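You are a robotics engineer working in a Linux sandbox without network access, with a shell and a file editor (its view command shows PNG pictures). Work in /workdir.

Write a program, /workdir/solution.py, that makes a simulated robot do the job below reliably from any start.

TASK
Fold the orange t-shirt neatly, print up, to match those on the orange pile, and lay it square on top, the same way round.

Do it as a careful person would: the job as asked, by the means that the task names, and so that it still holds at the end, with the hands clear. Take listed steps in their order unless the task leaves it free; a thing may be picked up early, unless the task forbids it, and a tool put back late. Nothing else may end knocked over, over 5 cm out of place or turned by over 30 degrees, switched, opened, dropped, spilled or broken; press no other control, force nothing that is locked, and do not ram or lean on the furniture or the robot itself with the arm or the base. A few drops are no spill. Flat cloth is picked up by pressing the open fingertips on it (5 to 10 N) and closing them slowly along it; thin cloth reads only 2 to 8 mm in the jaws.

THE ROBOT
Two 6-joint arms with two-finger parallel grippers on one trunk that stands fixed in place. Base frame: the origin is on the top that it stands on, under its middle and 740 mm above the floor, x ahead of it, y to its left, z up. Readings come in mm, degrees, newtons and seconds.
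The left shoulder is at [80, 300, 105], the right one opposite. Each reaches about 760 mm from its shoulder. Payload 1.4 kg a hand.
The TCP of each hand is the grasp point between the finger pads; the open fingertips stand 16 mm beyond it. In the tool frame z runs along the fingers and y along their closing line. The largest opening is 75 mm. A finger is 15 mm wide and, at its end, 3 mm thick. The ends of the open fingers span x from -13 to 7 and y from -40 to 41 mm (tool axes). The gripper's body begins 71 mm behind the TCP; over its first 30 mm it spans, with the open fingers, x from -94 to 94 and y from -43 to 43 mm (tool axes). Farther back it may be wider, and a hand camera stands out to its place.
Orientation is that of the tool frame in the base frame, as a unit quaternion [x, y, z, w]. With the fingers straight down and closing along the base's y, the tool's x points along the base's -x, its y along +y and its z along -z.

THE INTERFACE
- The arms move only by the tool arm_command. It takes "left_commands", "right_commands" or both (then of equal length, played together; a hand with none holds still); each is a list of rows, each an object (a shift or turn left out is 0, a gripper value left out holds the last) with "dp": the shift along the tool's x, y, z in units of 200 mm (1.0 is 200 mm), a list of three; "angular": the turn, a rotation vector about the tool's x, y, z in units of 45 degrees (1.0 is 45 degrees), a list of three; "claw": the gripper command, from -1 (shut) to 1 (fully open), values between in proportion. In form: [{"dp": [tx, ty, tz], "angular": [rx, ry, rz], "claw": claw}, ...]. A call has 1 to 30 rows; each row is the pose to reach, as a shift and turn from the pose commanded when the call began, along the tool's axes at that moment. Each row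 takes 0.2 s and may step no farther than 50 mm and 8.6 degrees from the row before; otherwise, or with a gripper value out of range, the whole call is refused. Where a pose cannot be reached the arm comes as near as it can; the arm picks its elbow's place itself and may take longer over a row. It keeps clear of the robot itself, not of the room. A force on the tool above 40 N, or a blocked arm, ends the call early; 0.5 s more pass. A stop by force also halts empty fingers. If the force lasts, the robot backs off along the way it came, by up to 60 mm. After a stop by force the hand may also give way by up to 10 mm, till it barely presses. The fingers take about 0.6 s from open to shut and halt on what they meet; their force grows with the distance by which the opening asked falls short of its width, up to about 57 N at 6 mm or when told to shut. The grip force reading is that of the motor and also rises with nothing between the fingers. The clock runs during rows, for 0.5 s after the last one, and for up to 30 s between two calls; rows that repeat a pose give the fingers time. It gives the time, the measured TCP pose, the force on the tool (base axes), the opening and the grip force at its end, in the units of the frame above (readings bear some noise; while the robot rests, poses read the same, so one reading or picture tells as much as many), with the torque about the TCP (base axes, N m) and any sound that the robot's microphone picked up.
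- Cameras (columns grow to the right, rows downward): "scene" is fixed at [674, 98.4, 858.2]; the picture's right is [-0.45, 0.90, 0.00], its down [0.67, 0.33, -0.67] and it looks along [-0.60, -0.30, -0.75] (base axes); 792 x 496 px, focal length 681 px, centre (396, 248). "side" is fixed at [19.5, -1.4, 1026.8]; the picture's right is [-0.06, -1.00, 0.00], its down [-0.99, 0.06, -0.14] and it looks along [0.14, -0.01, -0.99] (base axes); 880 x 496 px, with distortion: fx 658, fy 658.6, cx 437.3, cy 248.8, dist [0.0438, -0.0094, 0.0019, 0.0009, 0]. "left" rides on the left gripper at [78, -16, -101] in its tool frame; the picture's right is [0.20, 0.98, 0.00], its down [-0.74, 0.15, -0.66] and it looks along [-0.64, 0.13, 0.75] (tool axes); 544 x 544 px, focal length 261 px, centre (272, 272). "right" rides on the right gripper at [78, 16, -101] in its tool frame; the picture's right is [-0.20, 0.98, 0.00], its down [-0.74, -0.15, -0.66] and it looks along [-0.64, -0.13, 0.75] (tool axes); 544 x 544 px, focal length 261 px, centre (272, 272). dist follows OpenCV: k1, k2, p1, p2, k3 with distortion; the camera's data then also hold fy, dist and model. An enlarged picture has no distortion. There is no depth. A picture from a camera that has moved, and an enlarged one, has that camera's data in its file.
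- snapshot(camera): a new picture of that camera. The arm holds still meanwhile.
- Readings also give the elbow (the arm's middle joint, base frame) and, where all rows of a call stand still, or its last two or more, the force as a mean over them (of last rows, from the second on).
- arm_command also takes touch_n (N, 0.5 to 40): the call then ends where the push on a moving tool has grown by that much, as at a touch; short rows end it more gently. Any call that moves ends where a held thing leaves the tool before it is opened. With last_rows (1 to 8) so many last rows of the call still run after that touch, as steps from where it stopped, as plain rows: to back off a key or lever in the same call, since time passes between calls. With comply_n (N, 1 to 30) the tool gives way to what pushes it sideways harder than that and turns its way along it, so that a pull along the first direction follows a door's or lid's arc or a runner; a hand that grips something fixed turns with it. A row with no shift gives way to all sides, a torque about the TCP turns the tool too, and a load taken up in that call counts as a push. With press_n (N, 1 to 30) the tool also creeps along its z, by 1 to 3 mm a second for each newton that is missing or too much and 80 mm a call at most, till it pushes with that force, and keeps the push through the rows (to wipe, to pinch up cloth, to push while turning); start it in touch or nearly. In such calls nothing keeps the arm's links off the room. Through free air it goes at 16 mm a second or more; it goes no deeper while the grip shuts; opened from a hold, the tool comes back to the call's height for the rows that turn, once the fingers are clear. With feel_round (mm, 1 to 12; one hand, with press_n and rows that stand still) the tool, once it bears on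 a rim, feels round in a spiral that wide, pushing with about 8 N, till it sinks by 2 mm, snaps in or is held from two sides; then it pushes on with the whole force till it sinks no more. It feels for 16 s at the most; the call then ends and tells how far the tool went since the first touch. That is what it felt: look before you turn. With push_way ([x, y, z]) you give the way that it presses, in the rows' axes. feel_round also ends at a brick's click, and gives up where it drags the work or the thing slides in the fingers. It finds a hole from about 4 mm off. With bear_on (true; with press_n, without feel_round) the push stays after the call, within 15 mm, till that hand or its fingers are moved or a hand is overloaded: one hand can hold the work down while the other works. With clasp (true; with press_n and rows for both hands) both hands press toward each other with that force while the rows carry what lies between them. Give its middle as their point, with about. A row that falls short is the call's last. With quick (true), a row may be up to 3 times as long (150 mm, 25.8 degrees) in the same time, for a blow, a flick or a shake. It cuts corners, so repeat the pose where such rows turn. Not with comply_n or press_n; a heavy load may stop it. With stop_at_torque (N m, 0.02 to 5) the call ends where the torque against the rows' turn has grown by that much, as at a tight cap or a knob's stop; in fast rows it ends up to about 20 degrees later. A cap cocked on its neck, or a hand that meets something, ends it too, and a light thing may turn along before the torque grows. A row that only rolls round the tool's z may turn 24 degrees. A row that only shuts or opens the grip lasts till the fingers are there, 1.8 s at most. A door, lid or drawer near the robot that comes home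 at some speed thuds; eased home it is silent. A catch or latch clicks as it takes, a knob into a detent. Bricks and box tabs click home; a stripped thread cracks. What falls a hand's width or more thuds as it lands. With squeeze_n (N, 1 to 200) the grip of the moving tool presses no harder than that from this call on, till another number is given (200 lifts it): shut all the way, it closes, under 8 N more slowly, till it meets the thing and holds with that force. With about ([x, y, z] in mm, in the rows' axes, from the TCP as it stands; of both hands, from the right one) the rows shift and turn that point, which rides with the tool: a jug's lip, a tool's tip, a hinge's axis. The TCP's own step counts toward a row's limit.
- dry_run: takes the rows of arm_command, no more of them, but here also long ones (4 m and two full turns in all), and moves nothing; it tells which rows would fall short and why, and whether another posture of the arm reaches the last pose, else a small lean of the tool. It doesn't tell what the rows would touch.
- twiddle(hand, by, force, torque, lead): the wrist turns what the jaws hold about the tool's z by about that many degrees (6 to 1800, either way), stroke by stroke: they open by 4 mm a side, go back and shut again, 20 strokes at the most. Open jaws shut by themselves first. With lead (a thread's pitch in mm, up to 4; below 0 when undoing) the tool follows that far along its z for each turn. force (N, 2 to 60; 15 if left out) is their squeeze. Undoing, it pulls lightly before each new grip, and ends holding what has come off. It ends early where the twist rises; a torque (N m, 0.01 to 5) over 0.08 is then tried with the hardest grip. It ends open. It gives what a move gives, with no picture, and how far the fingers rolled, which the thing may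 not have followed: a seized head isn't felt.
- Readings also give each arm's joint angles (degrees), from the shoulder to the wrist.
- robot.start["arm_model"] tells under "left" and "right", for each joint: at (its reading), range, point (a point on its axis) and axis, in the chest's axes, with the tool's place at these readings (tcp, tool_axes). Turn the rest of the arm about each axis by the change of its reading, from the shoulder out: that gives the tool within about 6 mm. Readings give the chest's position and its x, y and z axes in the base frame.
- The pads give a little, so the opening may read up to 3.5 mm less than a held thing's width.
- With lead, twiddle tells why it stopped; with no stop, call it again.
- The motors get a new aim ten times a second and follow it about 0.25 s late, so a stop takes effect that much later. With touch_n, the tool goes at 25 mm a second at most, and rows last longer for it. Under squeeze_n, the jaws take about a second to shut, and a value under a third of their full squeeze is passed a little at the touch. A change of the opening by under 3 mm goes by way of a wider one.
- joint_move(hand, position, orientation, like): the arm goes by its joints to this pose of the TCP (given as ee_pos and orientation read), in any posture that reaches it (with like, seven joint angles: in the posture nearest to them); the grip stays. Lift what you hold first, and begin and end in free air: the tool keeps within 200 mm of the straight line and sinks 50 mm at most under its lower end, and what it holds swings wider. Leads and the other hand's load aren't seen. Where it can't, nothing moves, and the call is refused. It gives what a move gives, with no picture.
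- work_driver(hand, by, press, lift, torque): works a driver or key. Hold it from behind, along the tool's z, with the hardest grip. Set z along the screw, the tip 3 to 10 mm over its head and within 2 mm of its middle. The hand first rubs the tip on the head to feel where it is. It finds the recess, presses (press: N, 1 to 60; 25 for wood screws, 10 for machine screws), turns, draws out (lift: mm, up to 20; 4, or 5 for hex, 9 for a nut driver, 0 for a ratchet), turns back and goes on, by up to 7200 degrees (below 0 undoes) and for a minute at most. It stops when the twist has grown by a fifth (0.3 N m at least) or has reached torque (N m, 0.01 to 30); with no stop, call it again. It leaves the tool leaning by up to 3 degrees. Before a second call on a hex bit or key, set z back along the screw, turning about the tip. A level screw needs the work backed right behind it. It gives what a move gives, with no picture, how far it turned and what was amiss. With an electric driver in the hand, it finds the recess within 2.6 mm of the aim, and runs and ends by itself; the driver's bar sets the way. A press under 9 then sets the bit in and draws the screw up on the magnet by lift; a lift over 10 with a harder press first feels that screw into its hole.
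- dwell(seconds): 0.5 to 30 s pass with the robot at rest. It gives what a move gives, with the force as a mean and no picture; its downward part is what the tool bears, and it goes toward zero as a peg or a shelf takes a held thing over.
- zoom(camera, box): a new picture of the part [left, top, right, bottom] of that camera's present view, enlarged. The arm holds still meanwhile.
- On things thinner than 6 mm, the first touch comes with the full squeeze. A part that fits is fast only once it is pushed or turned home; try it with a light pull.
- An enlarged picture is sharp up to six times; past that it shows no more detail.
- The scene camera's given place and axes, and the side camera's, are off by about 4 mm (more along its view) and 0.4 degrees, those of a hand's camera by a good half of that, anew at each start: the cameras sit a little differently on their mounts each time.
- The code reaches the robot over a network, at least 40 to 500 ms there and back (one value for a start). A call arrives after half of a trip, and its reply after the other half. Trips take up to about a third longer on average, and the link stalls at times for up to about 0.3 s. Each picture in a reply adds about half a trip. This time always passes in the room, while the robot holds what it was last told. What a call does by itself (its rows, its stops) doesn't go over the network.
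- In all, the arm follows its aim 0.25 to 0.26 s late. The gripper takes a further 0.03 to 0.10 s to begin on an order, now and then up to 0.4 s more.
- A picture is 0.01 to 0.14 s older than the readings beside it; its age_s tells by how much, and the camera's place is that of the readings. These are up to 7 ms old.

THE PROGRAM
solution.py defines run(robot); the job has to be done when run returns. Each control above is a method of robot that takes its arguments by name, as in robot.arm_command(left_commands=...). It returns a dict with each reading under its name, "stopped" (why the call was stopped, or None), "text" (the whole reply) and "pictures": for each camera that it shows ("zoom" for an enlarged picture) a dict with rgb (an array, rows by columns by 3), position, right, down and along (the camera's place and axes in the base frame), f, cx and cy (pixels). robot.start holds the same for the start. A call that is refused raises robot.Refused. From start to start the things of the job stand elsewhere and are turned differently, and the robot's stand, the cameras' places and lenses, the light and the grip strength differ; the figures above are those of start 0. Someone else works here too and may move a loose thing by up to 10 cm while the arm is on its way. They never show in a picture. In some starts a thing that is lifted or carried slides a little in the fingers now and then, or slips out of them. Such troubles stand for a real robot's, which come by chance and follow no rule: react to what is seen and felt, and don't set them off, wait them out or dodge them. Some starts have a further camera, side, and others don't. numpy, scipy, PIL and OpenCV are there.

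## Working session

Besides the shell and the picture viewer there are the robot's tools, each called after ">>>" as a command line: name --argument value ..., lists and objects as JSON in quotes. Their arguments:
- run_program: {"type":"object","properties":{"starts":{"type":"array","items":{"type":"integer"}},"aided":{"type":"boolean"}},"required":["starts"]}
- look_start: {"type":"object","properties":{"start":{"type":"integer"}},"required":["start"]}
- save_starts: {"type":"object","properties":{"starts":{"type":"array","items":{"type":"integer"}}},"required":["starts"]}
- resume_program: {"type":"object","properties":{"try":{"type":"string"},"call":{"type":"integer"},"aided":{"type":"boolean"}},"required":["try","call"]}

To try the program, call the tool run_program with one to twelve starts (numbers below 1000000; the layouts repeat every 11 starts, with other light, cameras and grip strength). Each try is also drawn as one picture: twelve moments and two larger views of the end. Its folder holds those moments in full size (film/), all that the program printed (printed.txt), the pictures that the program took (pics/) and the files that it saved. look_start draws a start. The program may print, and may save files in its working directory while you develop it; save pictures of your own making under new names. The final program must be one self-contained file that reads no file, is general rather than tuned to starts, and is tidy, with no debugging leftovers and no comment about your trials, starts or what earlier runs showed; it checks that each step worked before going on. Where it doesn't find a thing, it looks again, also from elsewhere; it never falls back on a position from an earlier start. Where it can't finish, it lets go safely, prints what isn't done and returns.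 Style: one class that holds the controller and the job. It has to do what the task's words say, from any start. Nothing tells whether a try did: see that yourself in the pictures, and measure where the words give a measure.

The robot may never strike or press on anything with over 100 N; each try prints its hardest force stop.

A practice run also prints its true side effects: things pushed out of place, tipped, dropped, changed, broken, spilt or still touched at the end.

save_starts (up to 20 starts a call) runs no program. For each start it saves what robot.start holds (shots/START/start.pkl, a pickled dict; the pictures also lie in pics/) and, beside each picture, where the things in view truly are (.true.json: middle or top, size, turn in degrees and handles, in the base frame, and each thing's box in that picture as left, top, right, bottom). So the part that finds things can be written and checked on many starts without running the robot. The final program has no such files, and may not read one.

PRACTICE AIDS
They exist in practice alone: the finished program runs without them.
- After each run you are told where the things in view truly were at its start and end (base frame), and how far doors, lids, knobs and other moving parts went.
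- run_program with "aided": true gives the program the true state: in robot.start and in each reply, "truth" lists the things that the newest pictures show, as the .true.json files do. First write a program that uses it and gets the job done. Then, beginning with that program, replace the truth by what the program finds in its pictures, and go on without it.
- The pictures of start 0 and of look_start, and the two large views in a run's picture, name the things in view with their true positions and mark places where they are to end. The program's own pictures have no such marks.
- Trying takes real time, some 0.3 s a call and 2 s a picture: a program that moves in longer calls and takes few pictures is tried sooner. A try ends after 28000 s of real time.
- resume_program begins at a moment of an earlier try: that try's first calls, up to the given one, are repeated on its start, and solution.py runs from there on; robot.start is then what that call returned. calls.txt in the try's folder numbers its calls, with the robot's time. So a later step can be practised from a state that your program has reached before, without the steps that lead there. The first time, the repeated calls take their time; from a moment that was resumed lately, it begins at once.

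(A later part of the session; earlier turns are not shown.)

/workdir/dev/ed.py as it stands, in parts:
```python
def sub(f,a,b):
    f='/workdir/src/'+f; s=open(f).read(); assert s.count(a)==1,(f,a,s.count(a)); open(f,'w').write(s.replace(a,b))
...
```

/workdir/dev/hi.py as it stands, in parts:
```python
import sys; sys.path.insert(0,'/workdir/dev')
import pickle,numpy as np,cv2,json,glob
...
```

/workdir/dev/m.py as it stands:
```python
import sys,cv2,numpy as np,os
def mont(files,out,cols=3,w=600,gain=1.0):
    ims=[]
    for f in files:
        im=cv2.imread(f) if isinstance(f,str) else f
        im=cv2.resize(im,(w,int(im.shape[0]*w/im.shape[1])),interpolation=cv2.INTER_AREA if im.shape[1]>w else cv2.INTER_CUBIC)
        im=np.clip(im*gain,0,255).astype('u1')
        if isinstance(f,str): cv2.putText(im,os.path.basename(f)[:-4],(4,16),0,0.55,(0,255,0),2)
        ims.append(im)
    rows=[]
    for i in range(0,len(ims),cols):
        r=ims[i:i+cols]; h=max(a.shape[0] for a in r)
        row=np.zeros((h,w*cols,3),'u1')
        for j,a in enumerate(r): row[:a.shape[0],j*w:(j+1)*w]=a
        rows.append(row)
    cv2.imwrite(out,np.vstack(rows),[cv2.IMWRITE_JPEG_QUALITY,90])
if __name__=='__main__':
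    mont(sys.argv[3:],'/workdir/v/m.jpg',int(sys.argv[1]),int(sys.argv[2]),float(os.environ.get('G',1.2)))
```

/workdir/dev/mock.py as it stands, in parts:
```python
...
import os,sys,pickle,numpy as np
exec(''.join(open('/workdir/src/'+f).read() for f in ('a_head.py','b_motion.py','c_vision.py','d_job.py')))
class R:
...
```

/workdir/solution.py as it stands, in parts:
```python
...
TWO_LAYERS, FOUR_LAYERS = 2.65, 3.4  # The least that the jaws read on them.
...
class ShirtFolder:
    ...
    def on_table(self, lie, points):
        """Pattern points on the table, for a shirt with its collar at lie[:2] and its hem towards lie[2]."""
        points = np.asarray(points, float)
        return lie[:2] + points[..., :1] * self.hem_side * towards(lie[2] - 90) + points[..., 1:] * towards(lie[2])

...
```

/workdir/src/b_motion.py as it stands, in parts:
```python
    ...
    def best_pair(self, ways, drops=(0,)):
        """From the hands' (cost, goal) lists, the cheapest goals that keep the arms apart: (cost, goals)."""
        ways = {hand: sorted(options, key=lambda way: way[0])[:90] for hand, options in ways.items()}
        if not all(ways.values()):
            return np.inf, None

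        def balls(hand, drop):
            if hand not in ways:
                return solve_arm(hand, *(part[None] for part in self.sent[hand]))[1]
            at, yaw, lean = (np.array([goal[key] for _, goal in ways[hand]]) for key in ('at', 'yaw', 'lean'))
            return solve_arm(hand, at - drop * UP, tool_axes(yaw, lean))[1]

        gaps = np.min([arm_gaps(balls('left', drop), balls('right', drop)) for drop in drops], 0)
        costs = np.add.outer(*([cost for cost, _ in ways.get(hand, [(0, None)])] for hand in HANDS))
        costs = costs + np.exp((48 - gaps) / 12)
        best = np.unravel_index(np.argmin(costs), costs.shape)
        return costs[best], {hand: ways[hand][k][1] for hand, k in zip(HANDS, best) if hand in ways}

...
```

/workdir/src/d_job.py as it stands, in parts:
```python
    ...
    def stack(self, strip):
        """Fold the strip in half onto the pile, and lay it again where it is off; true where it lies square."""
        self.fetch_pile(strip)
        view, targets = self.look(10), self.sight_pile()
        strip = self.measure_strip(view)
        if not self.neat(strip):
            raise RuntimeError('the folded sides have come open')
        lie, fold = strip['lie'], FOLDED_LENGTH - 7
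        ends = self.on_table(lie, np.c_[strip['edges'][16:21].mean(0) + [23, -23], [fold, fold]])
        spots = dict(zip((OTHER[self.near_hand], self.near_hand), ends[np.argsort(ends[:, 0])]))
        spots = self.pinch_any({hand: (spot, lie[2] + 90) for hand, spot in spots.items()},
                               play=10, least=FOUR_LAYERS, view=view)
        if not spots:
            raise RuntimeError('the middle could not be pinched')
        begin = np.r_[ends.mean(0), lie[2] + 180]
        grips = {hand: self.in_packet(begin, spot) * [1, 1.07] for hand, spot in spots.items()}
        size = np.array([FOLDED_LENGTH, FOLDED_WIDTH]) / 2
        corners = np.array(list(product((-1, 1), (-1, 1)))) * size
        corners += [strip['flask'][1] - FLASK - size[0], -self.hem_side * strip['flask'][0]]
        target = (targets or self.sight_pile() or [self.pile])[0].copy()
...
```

```bash
cd /workdir; cat > /tmp/e9.py <<'EOF'
import sys; sys.path.insert(0,'/workdir/dev')
from ed import *
sub('b_motion.py',"key=lambda way: way[0])[:90]","key=lambda way: way[0])[:150]")
sub('d_job.py',"""        ends = self.on_table(lie, np.c_[strip['edges'][16:21].mean(0) + [23, -23], [fold, fold]])
""","""        edges = strip['edges'][16:21].mean(0)
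        ends = self.on_table(lie, [(edges.mean() + way * max(np.ptp(edges) / 2 - 22, 82), fold) for way in (-1, 1)])
""")
sub('d_job.py',"play=10, least=FOUR_LAYERS","play=13, least=FOUR_LAYERS")
EOF
python3 /tmp/e9.py;  python3 dev/mock.py b 7 | grep -v "push\|laid\|True\|feel\|swing" | cut -c1-200; cat src/{a_head,b_motion,c_vision,d_job,z_dev}.py > solution.py
```

```text
== 0 (450, inf, (205, 520, 180))
  travel 11 gap 21@10 low 63 bad [0, 0] ([397, -43, 70], 24) ([234, -77, 70], 34) ('cam', [285, -73, 167], 'fin', [235, -78, 137])
  pinch 16 gap 19@6 low 24 bad [0, 0] ([397, -43, 65], 24) ([234, -77, 65], 34) ('cam', [285, -73, 50], 'fin', [230, -78, 35])
  lay_on_pile 30 gap 25@0 low 63 bad [0, 0] ([324, 235, 318], 48) ([224, 78, 319], 43) ('cam', [285, -73, 122], 'fin', [230, -78, 92])
  travel 17 gap 100@17 low 63 bad [0, 1] ([424, 424, 136], 17) ([425, 238, 132], 57) 
== 1 (550, 550, (106, -549, 30))
  travel 11 gap 22@9 low 63 bad [0, 0] ([256, 79, 69], 35) ([419, 46, 69], 24) ('rail', [282, 78, 242], 'cam', [299, 36, 197])
  pinch 16 gap 19@4 low 23 bad [0, 0] ([256, 79, 64], 35) ([419, 46, 64], 24) ('fin', [251, 80, 35], 'cam', [306, 75, 49])
  lay_on_pile 30 gap 25@0 low 63 bad [0, 0] ([323, -202, 315], 67) ([435, -349, 319], 44) ('fin', [251, 80, 92], 'cam', [306, 75, 122])
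  travel 20 gap 48@20 low 63 bad [1, 0] ([195, -368, 129], 69) ([277, -531, 136], 19) 
== 2 (600, 600, (123, -561, 3))
  travel 11 gap 22@9 low 63 bad [0, 0] ([256, 79, 69], 35) ([419, 46, 69], 24) ('rail', [282, 78, 242], 'cam', [299, 36, 197])
  pinch 16 gap 19@4 low 23 bad [0, 0] ([256, 79, 64], 35) ([419, 46, 64], 24) ('fin', [251, 80, 35], 'cam', [306, 75, 49])
  lay_on_pile 30 gap 25@0 low 63 bad [0, 0] ([327, -129, 317], 56) ([402, -300, 319], 42) ('fin', [251, 80, 92], 'cam', [306, 75, 122])
== 3 (600, 600, (192, -582, -13))
  travel 11 gap 22@9 low 63 bad [0, 0] ([256, 79, 69], 35) ([419, 46, 69], 24) ('rail', [282, 78, 242], 'cam', [299, 36, 197])
  pinch 16 gap 19@10 low 23 bad [0, 0] ([256, 79, 64], 35) ([419, 46, 64], 24) ('fin', [251, 80, 33], 'cam', [306, 75, 48])
  lay_on_pile 30 gap 25@0 low 63 bad [0, 0] ([329, -108, 317], 54) ([386, -286, 319], 42) ('fin', [251, 80, 92], 'cam', [306, 75, 122])
== 4 (497, inf, (271, 509, 182))
  travel 11 gap 22@9 low 63 bad [0, 0] ([417, -43, 69], 24) ([254, -77, 69], 34) ('cam', [298, -34, 197], 'rail', [281, -76, 242])
  pinch 16 gap 19@4 low 23 bad [0, 0] ([417, -43, 64], 24) ([254, -77, 64], 34) ('cam', [305, -73, 49], 'fin', [250, -78, 35])
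  lay_on_pile 30 gap 25@0 low 63 bad [0, 0] ([329, 223, 319], 44) ([228, 67, 320], 41) ('cam', [305, -73, 122], 'fin', [250, -78, 92])
  travel 16 gap 97@16 low 63 bad [0, 1] ([410, 421, 136], 14) ([415, 235, 132], 54) 
== 5 (600, 600, (187, -554, 31))
  travel 11 gap 22@9 low 63 bad [0, 0] ([256, 79, 69], 35) ([419, 46, 69], 24) ('rail', [282, 78, 242], 'cam', [299, 36, 197])
  pinch 16 gap 19@4 low 23 bad [0, 0] ([256, 79, 64], 35) ([419, 46, 64], 24) ('fin', [251, 80, 35], 'cam', [306, 75, 49])
  lay_on_pile 30 gap 25@0 low 63 bad [0, 0] ([320, -192, 316], 63) ([433, -338, 319], 44) ('fin', [251, 80, 92], 'cam', [306, 75, 122])
== 6 (600, 600, (207, -536, 16))
  travel 11 gap 22@9 low 63 bad [0, 0] ([256, 79, 69], 35) ([419, 46, 69], 25) ('rail', [282, 78, 242], 'cam', [299, 36, 197])
  pinch 16 gap 19@5 low 23 bad [0, 0] ([256, 79, 64], 35) ([419, 46, 64], 25) ('fin', [251, 80, 34], 'cam', [306, 75, 49])
  lay_on_pile 30 gap 25@0 low 63 bad [0, 0] ([328, -179, 315], 67) ([413, -346, 319], 47) ('fin', [251, 80, 92], 'cam', [306, 75, 122])
== 7 (600, 600, (240, -520, -1))
  make 7 gap 489@0 low 63 bad [0, 0] ([320, 345, 360], 43) ([320, -345, 359], 43) 
  travel 11 gap 22@9 low 63 bad [0, 0] ([256, 79, 69], 35) ([419, 46, 69], 24) ('rail', [282, 78, 242], 'cam', [299, 36, 197])
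  pinch 16 gap 19@10 low 23 bad [0, 0] ([256, 79, 64], 35) ([419, 46, 64], 24) ('fin', [251, 80, 33], 'cam', [306, 75, 48])
  lay_on_pile 30 gap 25@0 low 63 bad [0, 0] ([331, -128, 317], 56) ([399, -303, 319], 42) ('fin', [251, 80, 92], 'cam', [306, 75, 122])
  lay_on_pile 6 gap 99@1 low 63 bad [0, 0] ([377, -240, 306], 74) ([374, -426, 312], 41) 
  lay_on_pile 1 gap 95@1 low 63 bad [0, 0] ([377, -240, 284], 70) ([374, -426, 290], 36) 
  lay_on_pile 1 gap 95@0 low 63 bad [0, 0] ([378, -240, 260], 67) ([375, -426, 266], 31) 
  lay_on_pile 2 gap 92@2 low 63 bad [0, 0] ([343, -240, 236], 60) ([341, -426, 241], 26) 
  lay_on_pile 2 gap 85@2 low 63 bad [0, 0] ([306, -240, 206], 53) ([304, -425, 210], 22) 
  lay_on_pile 3 gap 77@3 low 63 bad [0, 0] ([267, -240, 167], 46) ([265, -424, 170], 17) 
  lay_on_pile 3 gap 72@3 low 63 bad [0, 0] ([232, -239, 122], 41) ([228, -424, 124], 17) 
  lay_on_pile 3 gap 62@3 low 63 bad [0, 0] ([199, -238, 74], 39) ([193, -423, 76], 17) 
  lay_on_pile 1 gap 62@0 low 63 bad [0, 0] ([199, -238, 74], 39) ([193, -423, 76], 17) 
  release 5 gap 62@5 low 63 bad [0, 0] ([199, -238, 130], 39) ([193, -423, 132], 17) 
  travel 22 gap 62@0 low 63 bad [0, 0] ([320, 345, 360], 43) ([320, -344, 359], 43) 
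  travel 17 gap 62@17 low 63 bad [0, 0] ([199, -238, 134], 39) ([193, -423, 136], 17) 
  pinch_fold 1 gap 62@0 low 63 bad [0, 0] ([199, -238, 94], 39) ([193, -423, 96], 17) 
  pinch_fold 11 gap 62@2 low 61 bad [0, 0] ([199, -238, 52], 39) ([193, -423, 54], 17) 
  lay_on_pile 17 gap 62@0 low 61 bad [0, 0] ([379, -230, 306], 73) ([363, -416, 312], 34) 
  lay_on_pile 1 gap 95@1 low 63 bad [0, 0] ([379, -231, 285], 69) ([364, -416, 291], 29) 
  lay_on_pile 1 gap 88@1 low 63 bad [0, 0] ([379, -231, 261], 64) ([365, -416, 266], 24) 
  lay_on_pile 2 gap 80@2 low 63 bad [0, 0] ([345, -229, 237], 57) ([331, -413, 242], 19) 
  lay_on_pile 2 gap 80@0 low 63 bad [0, 0] ([308, -226, 206], 51) ([294, -411, 210], 15) 
  lay_on_pile 3 gap 83@0 low 63 bad [0, 0] ([269, -224, 167], 45) ([255, -409, 170], 14) 
  lay_on_pile 3 gap 77@3 low 63 bad [0, 0] ([232, -222, 122], 40) ([219, -406, 124], 11) 
  lay_on_pile 3 gap 73@3 low 63 bad [0, 0] ([199, -219, 74], 39) ([185, -404, 76], 11) 
  lay_on_pile 1 gap 73@0 low 63 bad [0, 0] ([199, -219, 74], 39) ([185, -404, 76], 11) 
  release 5 gap 72@5 low 63 bad [0, 0] ([199, -219, 130], 39) ([185, -404, 132], 11) 
  travel 22 gap 72@0 low 63 bad [0, 0] ([320, 344, 360], 43) ([320, -344, 359], 43) 
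== 8 (600, 600, (176, -505, 17))
  travel 11 gap 22@9 low 63 bad [0, 0] ([256, 79, 69], 35) ([419, 46, 69], 25) ('rail', [282, 78, 242], 'cam', [299, 36, 197])
  pinch 16 gap 19@4 low 23 bad [0, 0] ([256, 79, 64], 35) ([419, 46, 64], 25) ('fin', [251, 80, 35], 'cam', [306, 75, 49])
  lay_on_pile 30 gap 25@0 low 63 bad [0, 0] ([327, -179, 315], 67) ([414, -344, 319], 47) ('fin', [251, 80, 92], 'cam', [306, 75, 122])
== 9 (600, 600, (111, -567, -20))
  travel 11 gap 22@9 low 63 bad [0, 0] ([256, 79, 69], 35) ([419, 46, 70], 24) ('rail', [282, 78, 242], 'cam', [299, 36, 197])
  pinch 16 gap 19@4 low 23 bad [0, 0] ([256, 79, 64], 35) ([419, 46, 65], 24) ('fin', [251, 80, 35], 'cam', [306, 75, 49])
  lay_on_pile 30 gap 25@0 low 63 bad [0, 0] ([320, -85, 318], 51) ([392, -257, 319], 42) ('fin', [251, 80, 92], 'cam', [306, 75, 122])
== 10 (600, 600, (180, -536, 30))
  travel 11 gap 22@9 low 63 bad [0, 0] ([256, 79, 69], 35) ([419, 46, 70], 24) ('rail', [282, 78, 242], 'cam', [299, 36, 197])
  pinch 16 gap 19@10 low 23 bad [0, 0] ([256, 79, 64], 35) ([419, 46, 65], 24) ('fin', [251, 80, 33], 'cam', [306, 75, 48])
  lay_on_pile 30 gap 25@0 low 63 bad [0, 0] ([319, -195, 316], 63) ([431, -342, 319], 44) ('fin', [251, 80, 92], 'cam', [306, 75, 122])
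```

>>> resume_program --try "013_start18" --call 85 --aided true

```text
start 18: the program ran to its end; ended at 377 s after 117 calls; force stops 1, the hardest at 40 N; side effects: club pile was pushed out of place; picture: runs/020_start18/film.png
truly, at the start (base frame, mm): orange t-shirt middle [207.0, -116.0, 30.0], its own corners (two of the hem, then the upper outer ends) [[134.0, -82.0, 2.0], [191.0, -142.0, 4.0], [180.0, -198.0, 1.0], [169.0, -19.0, 1.0]], the middle of its top edge [301.0, -158.0, 9.0], 18% lying open; folded orange t-shirt middle [248.0, -518.0, 10.0], turned -93.0 degrees; folded orange t-shirt middle [240.0, -520.0, 31.0], turned -91.0 degrees
truly, at the end (base frame, mm): orange t-shirt middle [252.0, -340.0, 53.0], its own corners (two of the hem, then the upper outer ends) [[315.0, -242.0, 50.0], [308.0, -405.0, 51.0], [303.0, -367.0, 46.0], [313.0, -308.0, 47.0]], the middle of its top edge [369.0, -301.0, 43.0], 32% lying open; folded orange t-shirt middle [282.0, -350.0, 31.0], turned -81.0 degrees; folded orange t-shirt middle [292.0, -350.0, 10.0], turned -85.0 degrees
Trouble 366: stack a move ended early (stopped in row 5 (right hand): the held thing left the tool; the commanded pose 
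t 376.0
Not done: the shirt does not lie square on the pile.
```

```bash
cd /workdir; R=runs/020_start18; cut -c1-400 $R/log.txt | grep -v "feel_table/" | tail -n +6; python3 dev/m.py 4 450 $R/a*.jpg $R/z*strip_side.jpg $R/z*{hang,lay4,lay1,laid,end}_side.jpg; ls $R/*.jpg | xargs -n1 basename | tr '\n' ' '
```

```text
   T [[211, -193, 6], [415, -240, 16], [547, 106, 1], [318, 154, 8]] [293, 232, 2] 0.7 28.0
   look make_strip area 131888 print 644
   fit -90 [304.1, 249.4, -95.3] -3.4 8.1 8.4
   FOLD [228.0, 196.0]
#16 hover/travel 15 t=194/15 l[397, 196, 82] F[0, 0, 1] w45.1 r[357, -208, 79] F[0, 0, 0] w45.1 
   aim left [-1.7, 2.2]
   aim right [-5.4, -2.9]
#19 pinch/pinch 15 t=200/34 l[407, 191, 55] F[0, 0, -3] w3.1 r[375, -201, 55] F[-1, 0, -2] w2.0 
   PINCH None ('left', [403, 194], -95, [0, 0]) ('right', [369, -205], 84, [0, 0])
#20 pinch_any/pinch_any 5 t=203/42 r[371, -201, 57] F[0, 0, -3] w54.9 
#21 pinch/pinch 15 t=212/79 r[368, -203, 56] F[-1, 0, -3] w3.6 
   PINCH None ('right', [369, -205], 84, [0, 0])
#22 hang_up/hang_up 14 t=216/94 l[388, 202, 448] F[-1, 2, -5] w3.1 r[386, -201, 436] F[0, -2, -4] w3.6 
#23 hang_up/hang_up 1 t=217/98 l[391, 215, 445] F[2, -3, 6] w3.1 r[384, -215, 443] F[1, 2, 7] w3.6 
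#24 hang_up/hang_up 1 t=218/102 l[392, 228, 445] F[-2, -4, -7] w3.1 r[388, -228, 448] F[-2, 4, -6] w3.6 
#25 hang_up/hang_up 4 t=220/109 l[380, 222, 446] F[-3, -2, -6] w3.1 r[379, -229, 447] F[-1, 2, -5] w3.6 
   span 464.3
#27 fold_sides/lay_sideways 28 t=227/136 l[487, 232, 36] F[0, 0, 1] w3.1 r[392, -196, 36] F[0, 1, 1] w3.6 
#28 lay_sideways/release 5 t=229/144 l[494, 235, 76] F[-2, 0, -1] w45.1 r[395, -199, 70] F[0, 1, -2] w44.8 
#30 release/travel 20 t=234/148 l[325, 347, 363] F[2, 0, 5] w45.1 r[322, -345, 357] F[1, 1, 0] w44.8 
   T [[230, -153, 1], [420, -212, 2], [441, 144, 1], [344, 165, 1]] [405, 261, 2] 0.6 26.0
   look fold_strip area 105728 print 1182
   strip [415.3, 271.3, -103.1] 476.3 flask [0.7, 163.5] w 225.9 [[-103, -106, -107, -108, -109, -106, -112, -119, -123, -125, -95], [106, 107, 110, 110, 108, 109, 111, 113, 117, 122, 129]]
   neat False
#35 overlook/swing 20 t=240/155 r[119, -505, 296] F[0, -1, 3] w74.8 
   read [138.9, -547.0] -1.9 44144
#37 locate_top/swing 15 t=244/158 r[144, -564, 106] F[0, 0, 2] w74.8 
   read [154.3, -536.6] -1.5 30760
   located [227.3, -539.0, -1.9] slabs [[248, -518, -3], [240, -520, -1]]
   route [312.0, -360.0, -1.9]
   push 67 197 skew -21 lean 5 from [227.3, -539.0, -1.9]
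   floor 0.7
#43 push/push 1 t=251/161 r[159, -680, 23] F[-1, 7, -1] w74.8 
#44 push/push 3 t=253/162 r[160, -663, 18] F[-1, 7, -1] w74.8 ['stopped in row 3 (right hand): the force on the tool passed its limit at 40 N (the readings are from after the stop); the commanded pose is now the measured one']
#45 push/push 3 t=254/163 r[148, -700, 87] F[0, 0, -1] w74.8 
#46 overlook/swing 9 t=257/164 r[247, -406, 259] F[0, 0, 3] w74.8 
   read [160.0, -541.4] -2.7 43756
#48 overlook/swing 6 t=259/166 r[130, -513, 298] F[0, -1, 2] w74.8 
   read [140.6, -546.6] -2.1 43896
#50 locate_top/swing 15 t=263/169 r[149, -575, 106] F[0, 0, 1] w74.8 
   read [155.1, -537.0] -1.3 29296
   located [228.1, -539.7, -2.1] slabs [[248, -518, -3], [240, -520, -1]]
   route [312.0, -360.0, -1.9]
   push 67 198 skew -20 lean 5 from [228.1, -539.7, -2.1]
   floor 1.6
#56 push/push 1 t=270/172 r[164, -692, 24] F[-1, 7, -2] w74.8 
#57 push/push 3 t=272/173 r[175, -652, 21] F[1, -8, 0] w74.8 
#58 push/push 3 t=273/174 r[189, -620, 22] F[1, -7, 0] w74.8 
#59 push/push 3 t=274/175 r[206, -587, 27] F[1, -7, 0] w74.8 
#60 push/push 3 t=276/177 r[223, -554, 30] F[0, -6, 2] w74.8 
#61 push/push 3 t=277/178 r[241, -517, 27] F[0, -4, 2] w74.8 
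#62 push/push 3 t=278/179 r[258, -480, 26] F[0, -6, 5] w74.8 
#63 push/push 3 t=280/181 r[247, -507, 96] F[0, 0, -2] w74.8 
#64 overlook/swing 8 t=282/182 r[249, -410, 258] F[0, -1, 2] w74.8 
   read [205.1, -381.1] 5.5 40652
#66 locate_top/swing 14 t=286/184 r[227, -395, 103] F[2, -2, 1] w74.8 
   read [206.1, -367.5] 6.6 34996
   located [278.8, -360.5, 5.5] slabs [[289, -351, 4], [279, -350, 7]]
   route [312.0, -360.0, -1.9]
#68 slide_pile/swing 9 t=289/186 r[321, -348, 363] F[0, 0, 0] w44.8 
   T [[230, -153, 1], [420, -212, 2], [441, 144, 1], [344, 165, 1]] [405, 261, 2] 0.6 26.0
   look stack area 105796 print 1183
   read [204.7, -351.5] 8.1 43808
   read None None False
   sighted [[277.1, -342.9, 6.8]] by hand [278.8, -360.5, 5.5] slabs [[289, -351, 4], [279, -350, 7]]
   strip [415.4, 271.1, -103.1] 476.2 flask [0.6, 163.1] w 226.1 [[-104, -106, -107, -108, -109, -106, -113, -120, -123, -125, -95], [105, 107, 109, 110, 110, 109, 111, 113, 117, 122, 129]]
   neat False
#74 hover/travel 11 t=294/192 l[266, 67, 76] F[0, 0, 1] w45.1 r[432, 13, 79] F[0, 0, 1] w44.8 
   aim left [-6.1, 2.4]
   aim right [-16.5, 4.9]
#77 pinch/pinch 16 t=304/240 l[284, 52, 60] F[0, 0, -1] w6.7 r[463, 24, 70] F[-7, -6, -2] w2.5 
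   PINCH None ('left', [274, 58], -7, [34, -4]) ('right', [456, 16], -7, [24, -3])
#78 pinch_any/pinch_any 5 t=307/251 r[454, 16, 46] F[0, 0, -3] w54.9 
#79 pinch/pinch 16 t=316/305 r[458, 16, 70] F[-8, -7, -2] w6.7 
   PINCH None ('right', [456, 16], -7, [24, -3])
#80 stack/lay_on_pile 30 t=324/351 l[315, -168, 326] F[1, -1, 3] w4.2 r[376, -368, 315] F[2, -1, 5] w6.2 
#81 stack/lay_on_pile 4 t=326/360 l[332, -231, 306] F[-4, 9, -7] w4.2 r[345, -444, 313] F[-1, 3, -1] w5.9 
   T {'name': 'orange t-shirt', 'centre': [356.0, -337.0, 197.0], 'corners': [[331.0, -225.0, 195.0], [318.0, -447.0, 135.0], [404.0, -446.0, 102.0], [401.0, -218.0, 91.0]], 'top_z': 319.0, 'own_corners': [[333.0, -241.0, 65.0], [357.0, -408.0, 133.0], [326.0, -385.0, 128.0], [345.0, -326.0, 121.0]], 'lies_open': 0.12, 'neck': [384.0, -315.0, 78.0]}
#84 stack/lay_on_pile 1 t=328/373 l[329, -240, 302] F[0, -1, 2] w4.2 r[352, -451, 293] F[0, 0, 0] w5.9 
#85 stack/lay_on_pile 2 t=329/380 l[328, -238, 265] F[0, -1, 3] w4.2 r[350, -446, 269] F[0, 0, 2] w5.9 
#86 stack/lay_on_pile 2 t=330/386 l[297, -248, 248] F[1, 0, 1] w4.2 r[325, -453, 234] F[3, -2, 3] w5.0 
   T {'name': 'orange t-shirt', 'centre': [333.0, -337.0, 130.0], 'corners': [[290.0, -236.0, 102.0], [285.0, -437.0, 61.0], [399.0, -439.0, 40.0], [384.0, -217.0, 32.0]], 'top_z': 247.0, 'own_corners': [[332.0, -249.0, 44.0], [334.0, -407.0, 58.0], [318.0, -374.0, 58.0], [337.0, -318.0, 54.0]], 'lies_open': 0.16, 'neck': [403.0, -311.0, 31.0]}
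#89 stack/lay_on_pile 3 t=332/399 l[262, -251, 214] F[0, 0, 2] w4.2 r[283, -456, 211] F[3, -3, 2] w5.0 
#90 stack/lay_on_pile 3 t=334/407 l[226, -250, 166] F[1, -1, 3] w4.2 r[238, -453, 171] F[2, -2, 3] w5.0 
#91 stack/lay_on_pile 3 t=335/415 l[190, -261, 121] F[0, 2, 1] w4.2 r[206, -463, 128] F[1, -1, 1] w5.0 
#92 stack/lay_on_pile 3 t=337/422 l[161, -265, 84] F[1, 0, 3] w4.2 r[165, -468, 76] F[1, 0, 3] w5.0 
#93 stack/lay_on_pile 1 t=338/428 l[157, -268, 79] F[2, -1, 3] w4.2 r[168, -469, 76] F[-1, 0, 2] w5.0 
   T {'name': 'orange t-shirt', 'centre': [251.0, -339.0, 56.0], 'corners': [[157.0, -240.0, 47.0], [186.0, -466.0, 74.0], [383.0, -432.0, 53.0], [346.0, -210.0, 36.0]], 'top_z': 90.0, 'own_corners': [[309.0, -242.0, 52.0], [306.0, -402.0, 51.0], [301.0, -365.0, 46.0], [312.0, -306.0, 50.0]], 'lies_open': 0.3, 'neck': [368.0, -296.0, 43.0]}
#96 lay_on_pile/release 5 t=341/449 l[149, -268, 112] F[-1, 5, -2] w28.0 r[171, -477, 119] F[-1, 0, -1] w28.0 
#98 release/travel 23 t=346/457 l[324, 347, 362] F[-1, 0, -7] w45.1 r[318, -346, 358] F[-3, 0, -6] w45.1 
#99 overlook/swing 16 t=350/460 r[247, -418, 258] F[2, -1, 3] w75.0 
   read [228.4, -363.1] 11.2 45548
#101 locate_top/swing 15 t=355/463 r[254, -373, 137] F[0, -1, 2] w75.0 
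   read [231.5, -346.5] 10.6 35476
#103 stack/swing 8 t=357/465 r[323, -351, 354] F[0, 0, -3] w45.1 
   NOTE laid [26.9, 25.8, 5.8] [-4.9, 23.2] 35.0 9.8
   T {'name': 'orange t-shirt', 'centre': [252.0, -338.0, 54.0], 'corners': [[149.0, -240.0, 38.0], [169.0, -462.0, 53.0], [383.0, -432.0, 53.0], [352.0, -211.0, 31.0]], 'top_z': 81.0, 'own_corners': [[313.0, -240.0, 48.0], [307.0, -402.0, 51.0], [301.0, -365.0, 46.0], [313.0, -305.0, 48.0]], 'lies_open': 0.32, 'neck': [369.0, -296.0, 43.0]}
   slabs [[289, -351, 4], [279, -350, 8]] believed [278.8, -360.5, 5.5]
#107 hover/travel 18 t=363/469 l[156, -256, 115] F[4, -8, 0] w36.1 r[168, -470, 135] F[1, -4, 1] w36.1 
#108 stack/pinch_fold 1 t=364/471 l[153, -254, 83] F[2, -6, 1] w36.1 r[165, -464, 99] F[1, 0, 0] w36.1 
#109 stack/pinch_fold 11 t=366/487 l[156, -268, 76] F[0, 0, 0] w24.9 r[171, -472, 57] F[-1, 0, 1] w24.9 ['stopped in row 5 (right hand): the held thing left the tool; the commanded pose is now the measured one']
   TROUBLE stack a move ended early (stopped in row 5 (right hand): the held thing left the tool; the commanded pose is now the measured one)
#110 attempt/recover 3 t=368/496 r[171, -472, 57] F[0, 0, 1] w44.5 
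#111 recover/attempt 4 t=369/503 r[171, -476, 192] F[0, 1, -3] w44.5 
#112 attempt/recover 3 t=371/511 l[153, -269, 77] F[0, 0, 2] w44.8 
#113 recover/attempt 3 t=372/518 l[155, -269, 183] F[0, -1, -2] w44.8 
#114 joint_move []
#115 joint_move []
a017.jpg a018.jpg a075.jpg a076.jpg h011.jpg h036.jpg h038.jpg h047.jpg h049.jpg h051.jpg h065.jpg h067.jpg h071.jpg h072.jpg h100.jpg h102.jpg z025_hang.jpg z031_strip_side.jpg z032_strip_scene.jpg z082_hang_side.jpg z083_hang_scene.jpg z087_lay4_side.jpg z088_lay4_scene.jpg z094_lay1_side.jpg z095_lay1_scene.jpg z104_laid_side.jpg z105_laid_scene.jpg z116_end_side.jpg z117_end_scene.jpg 
```

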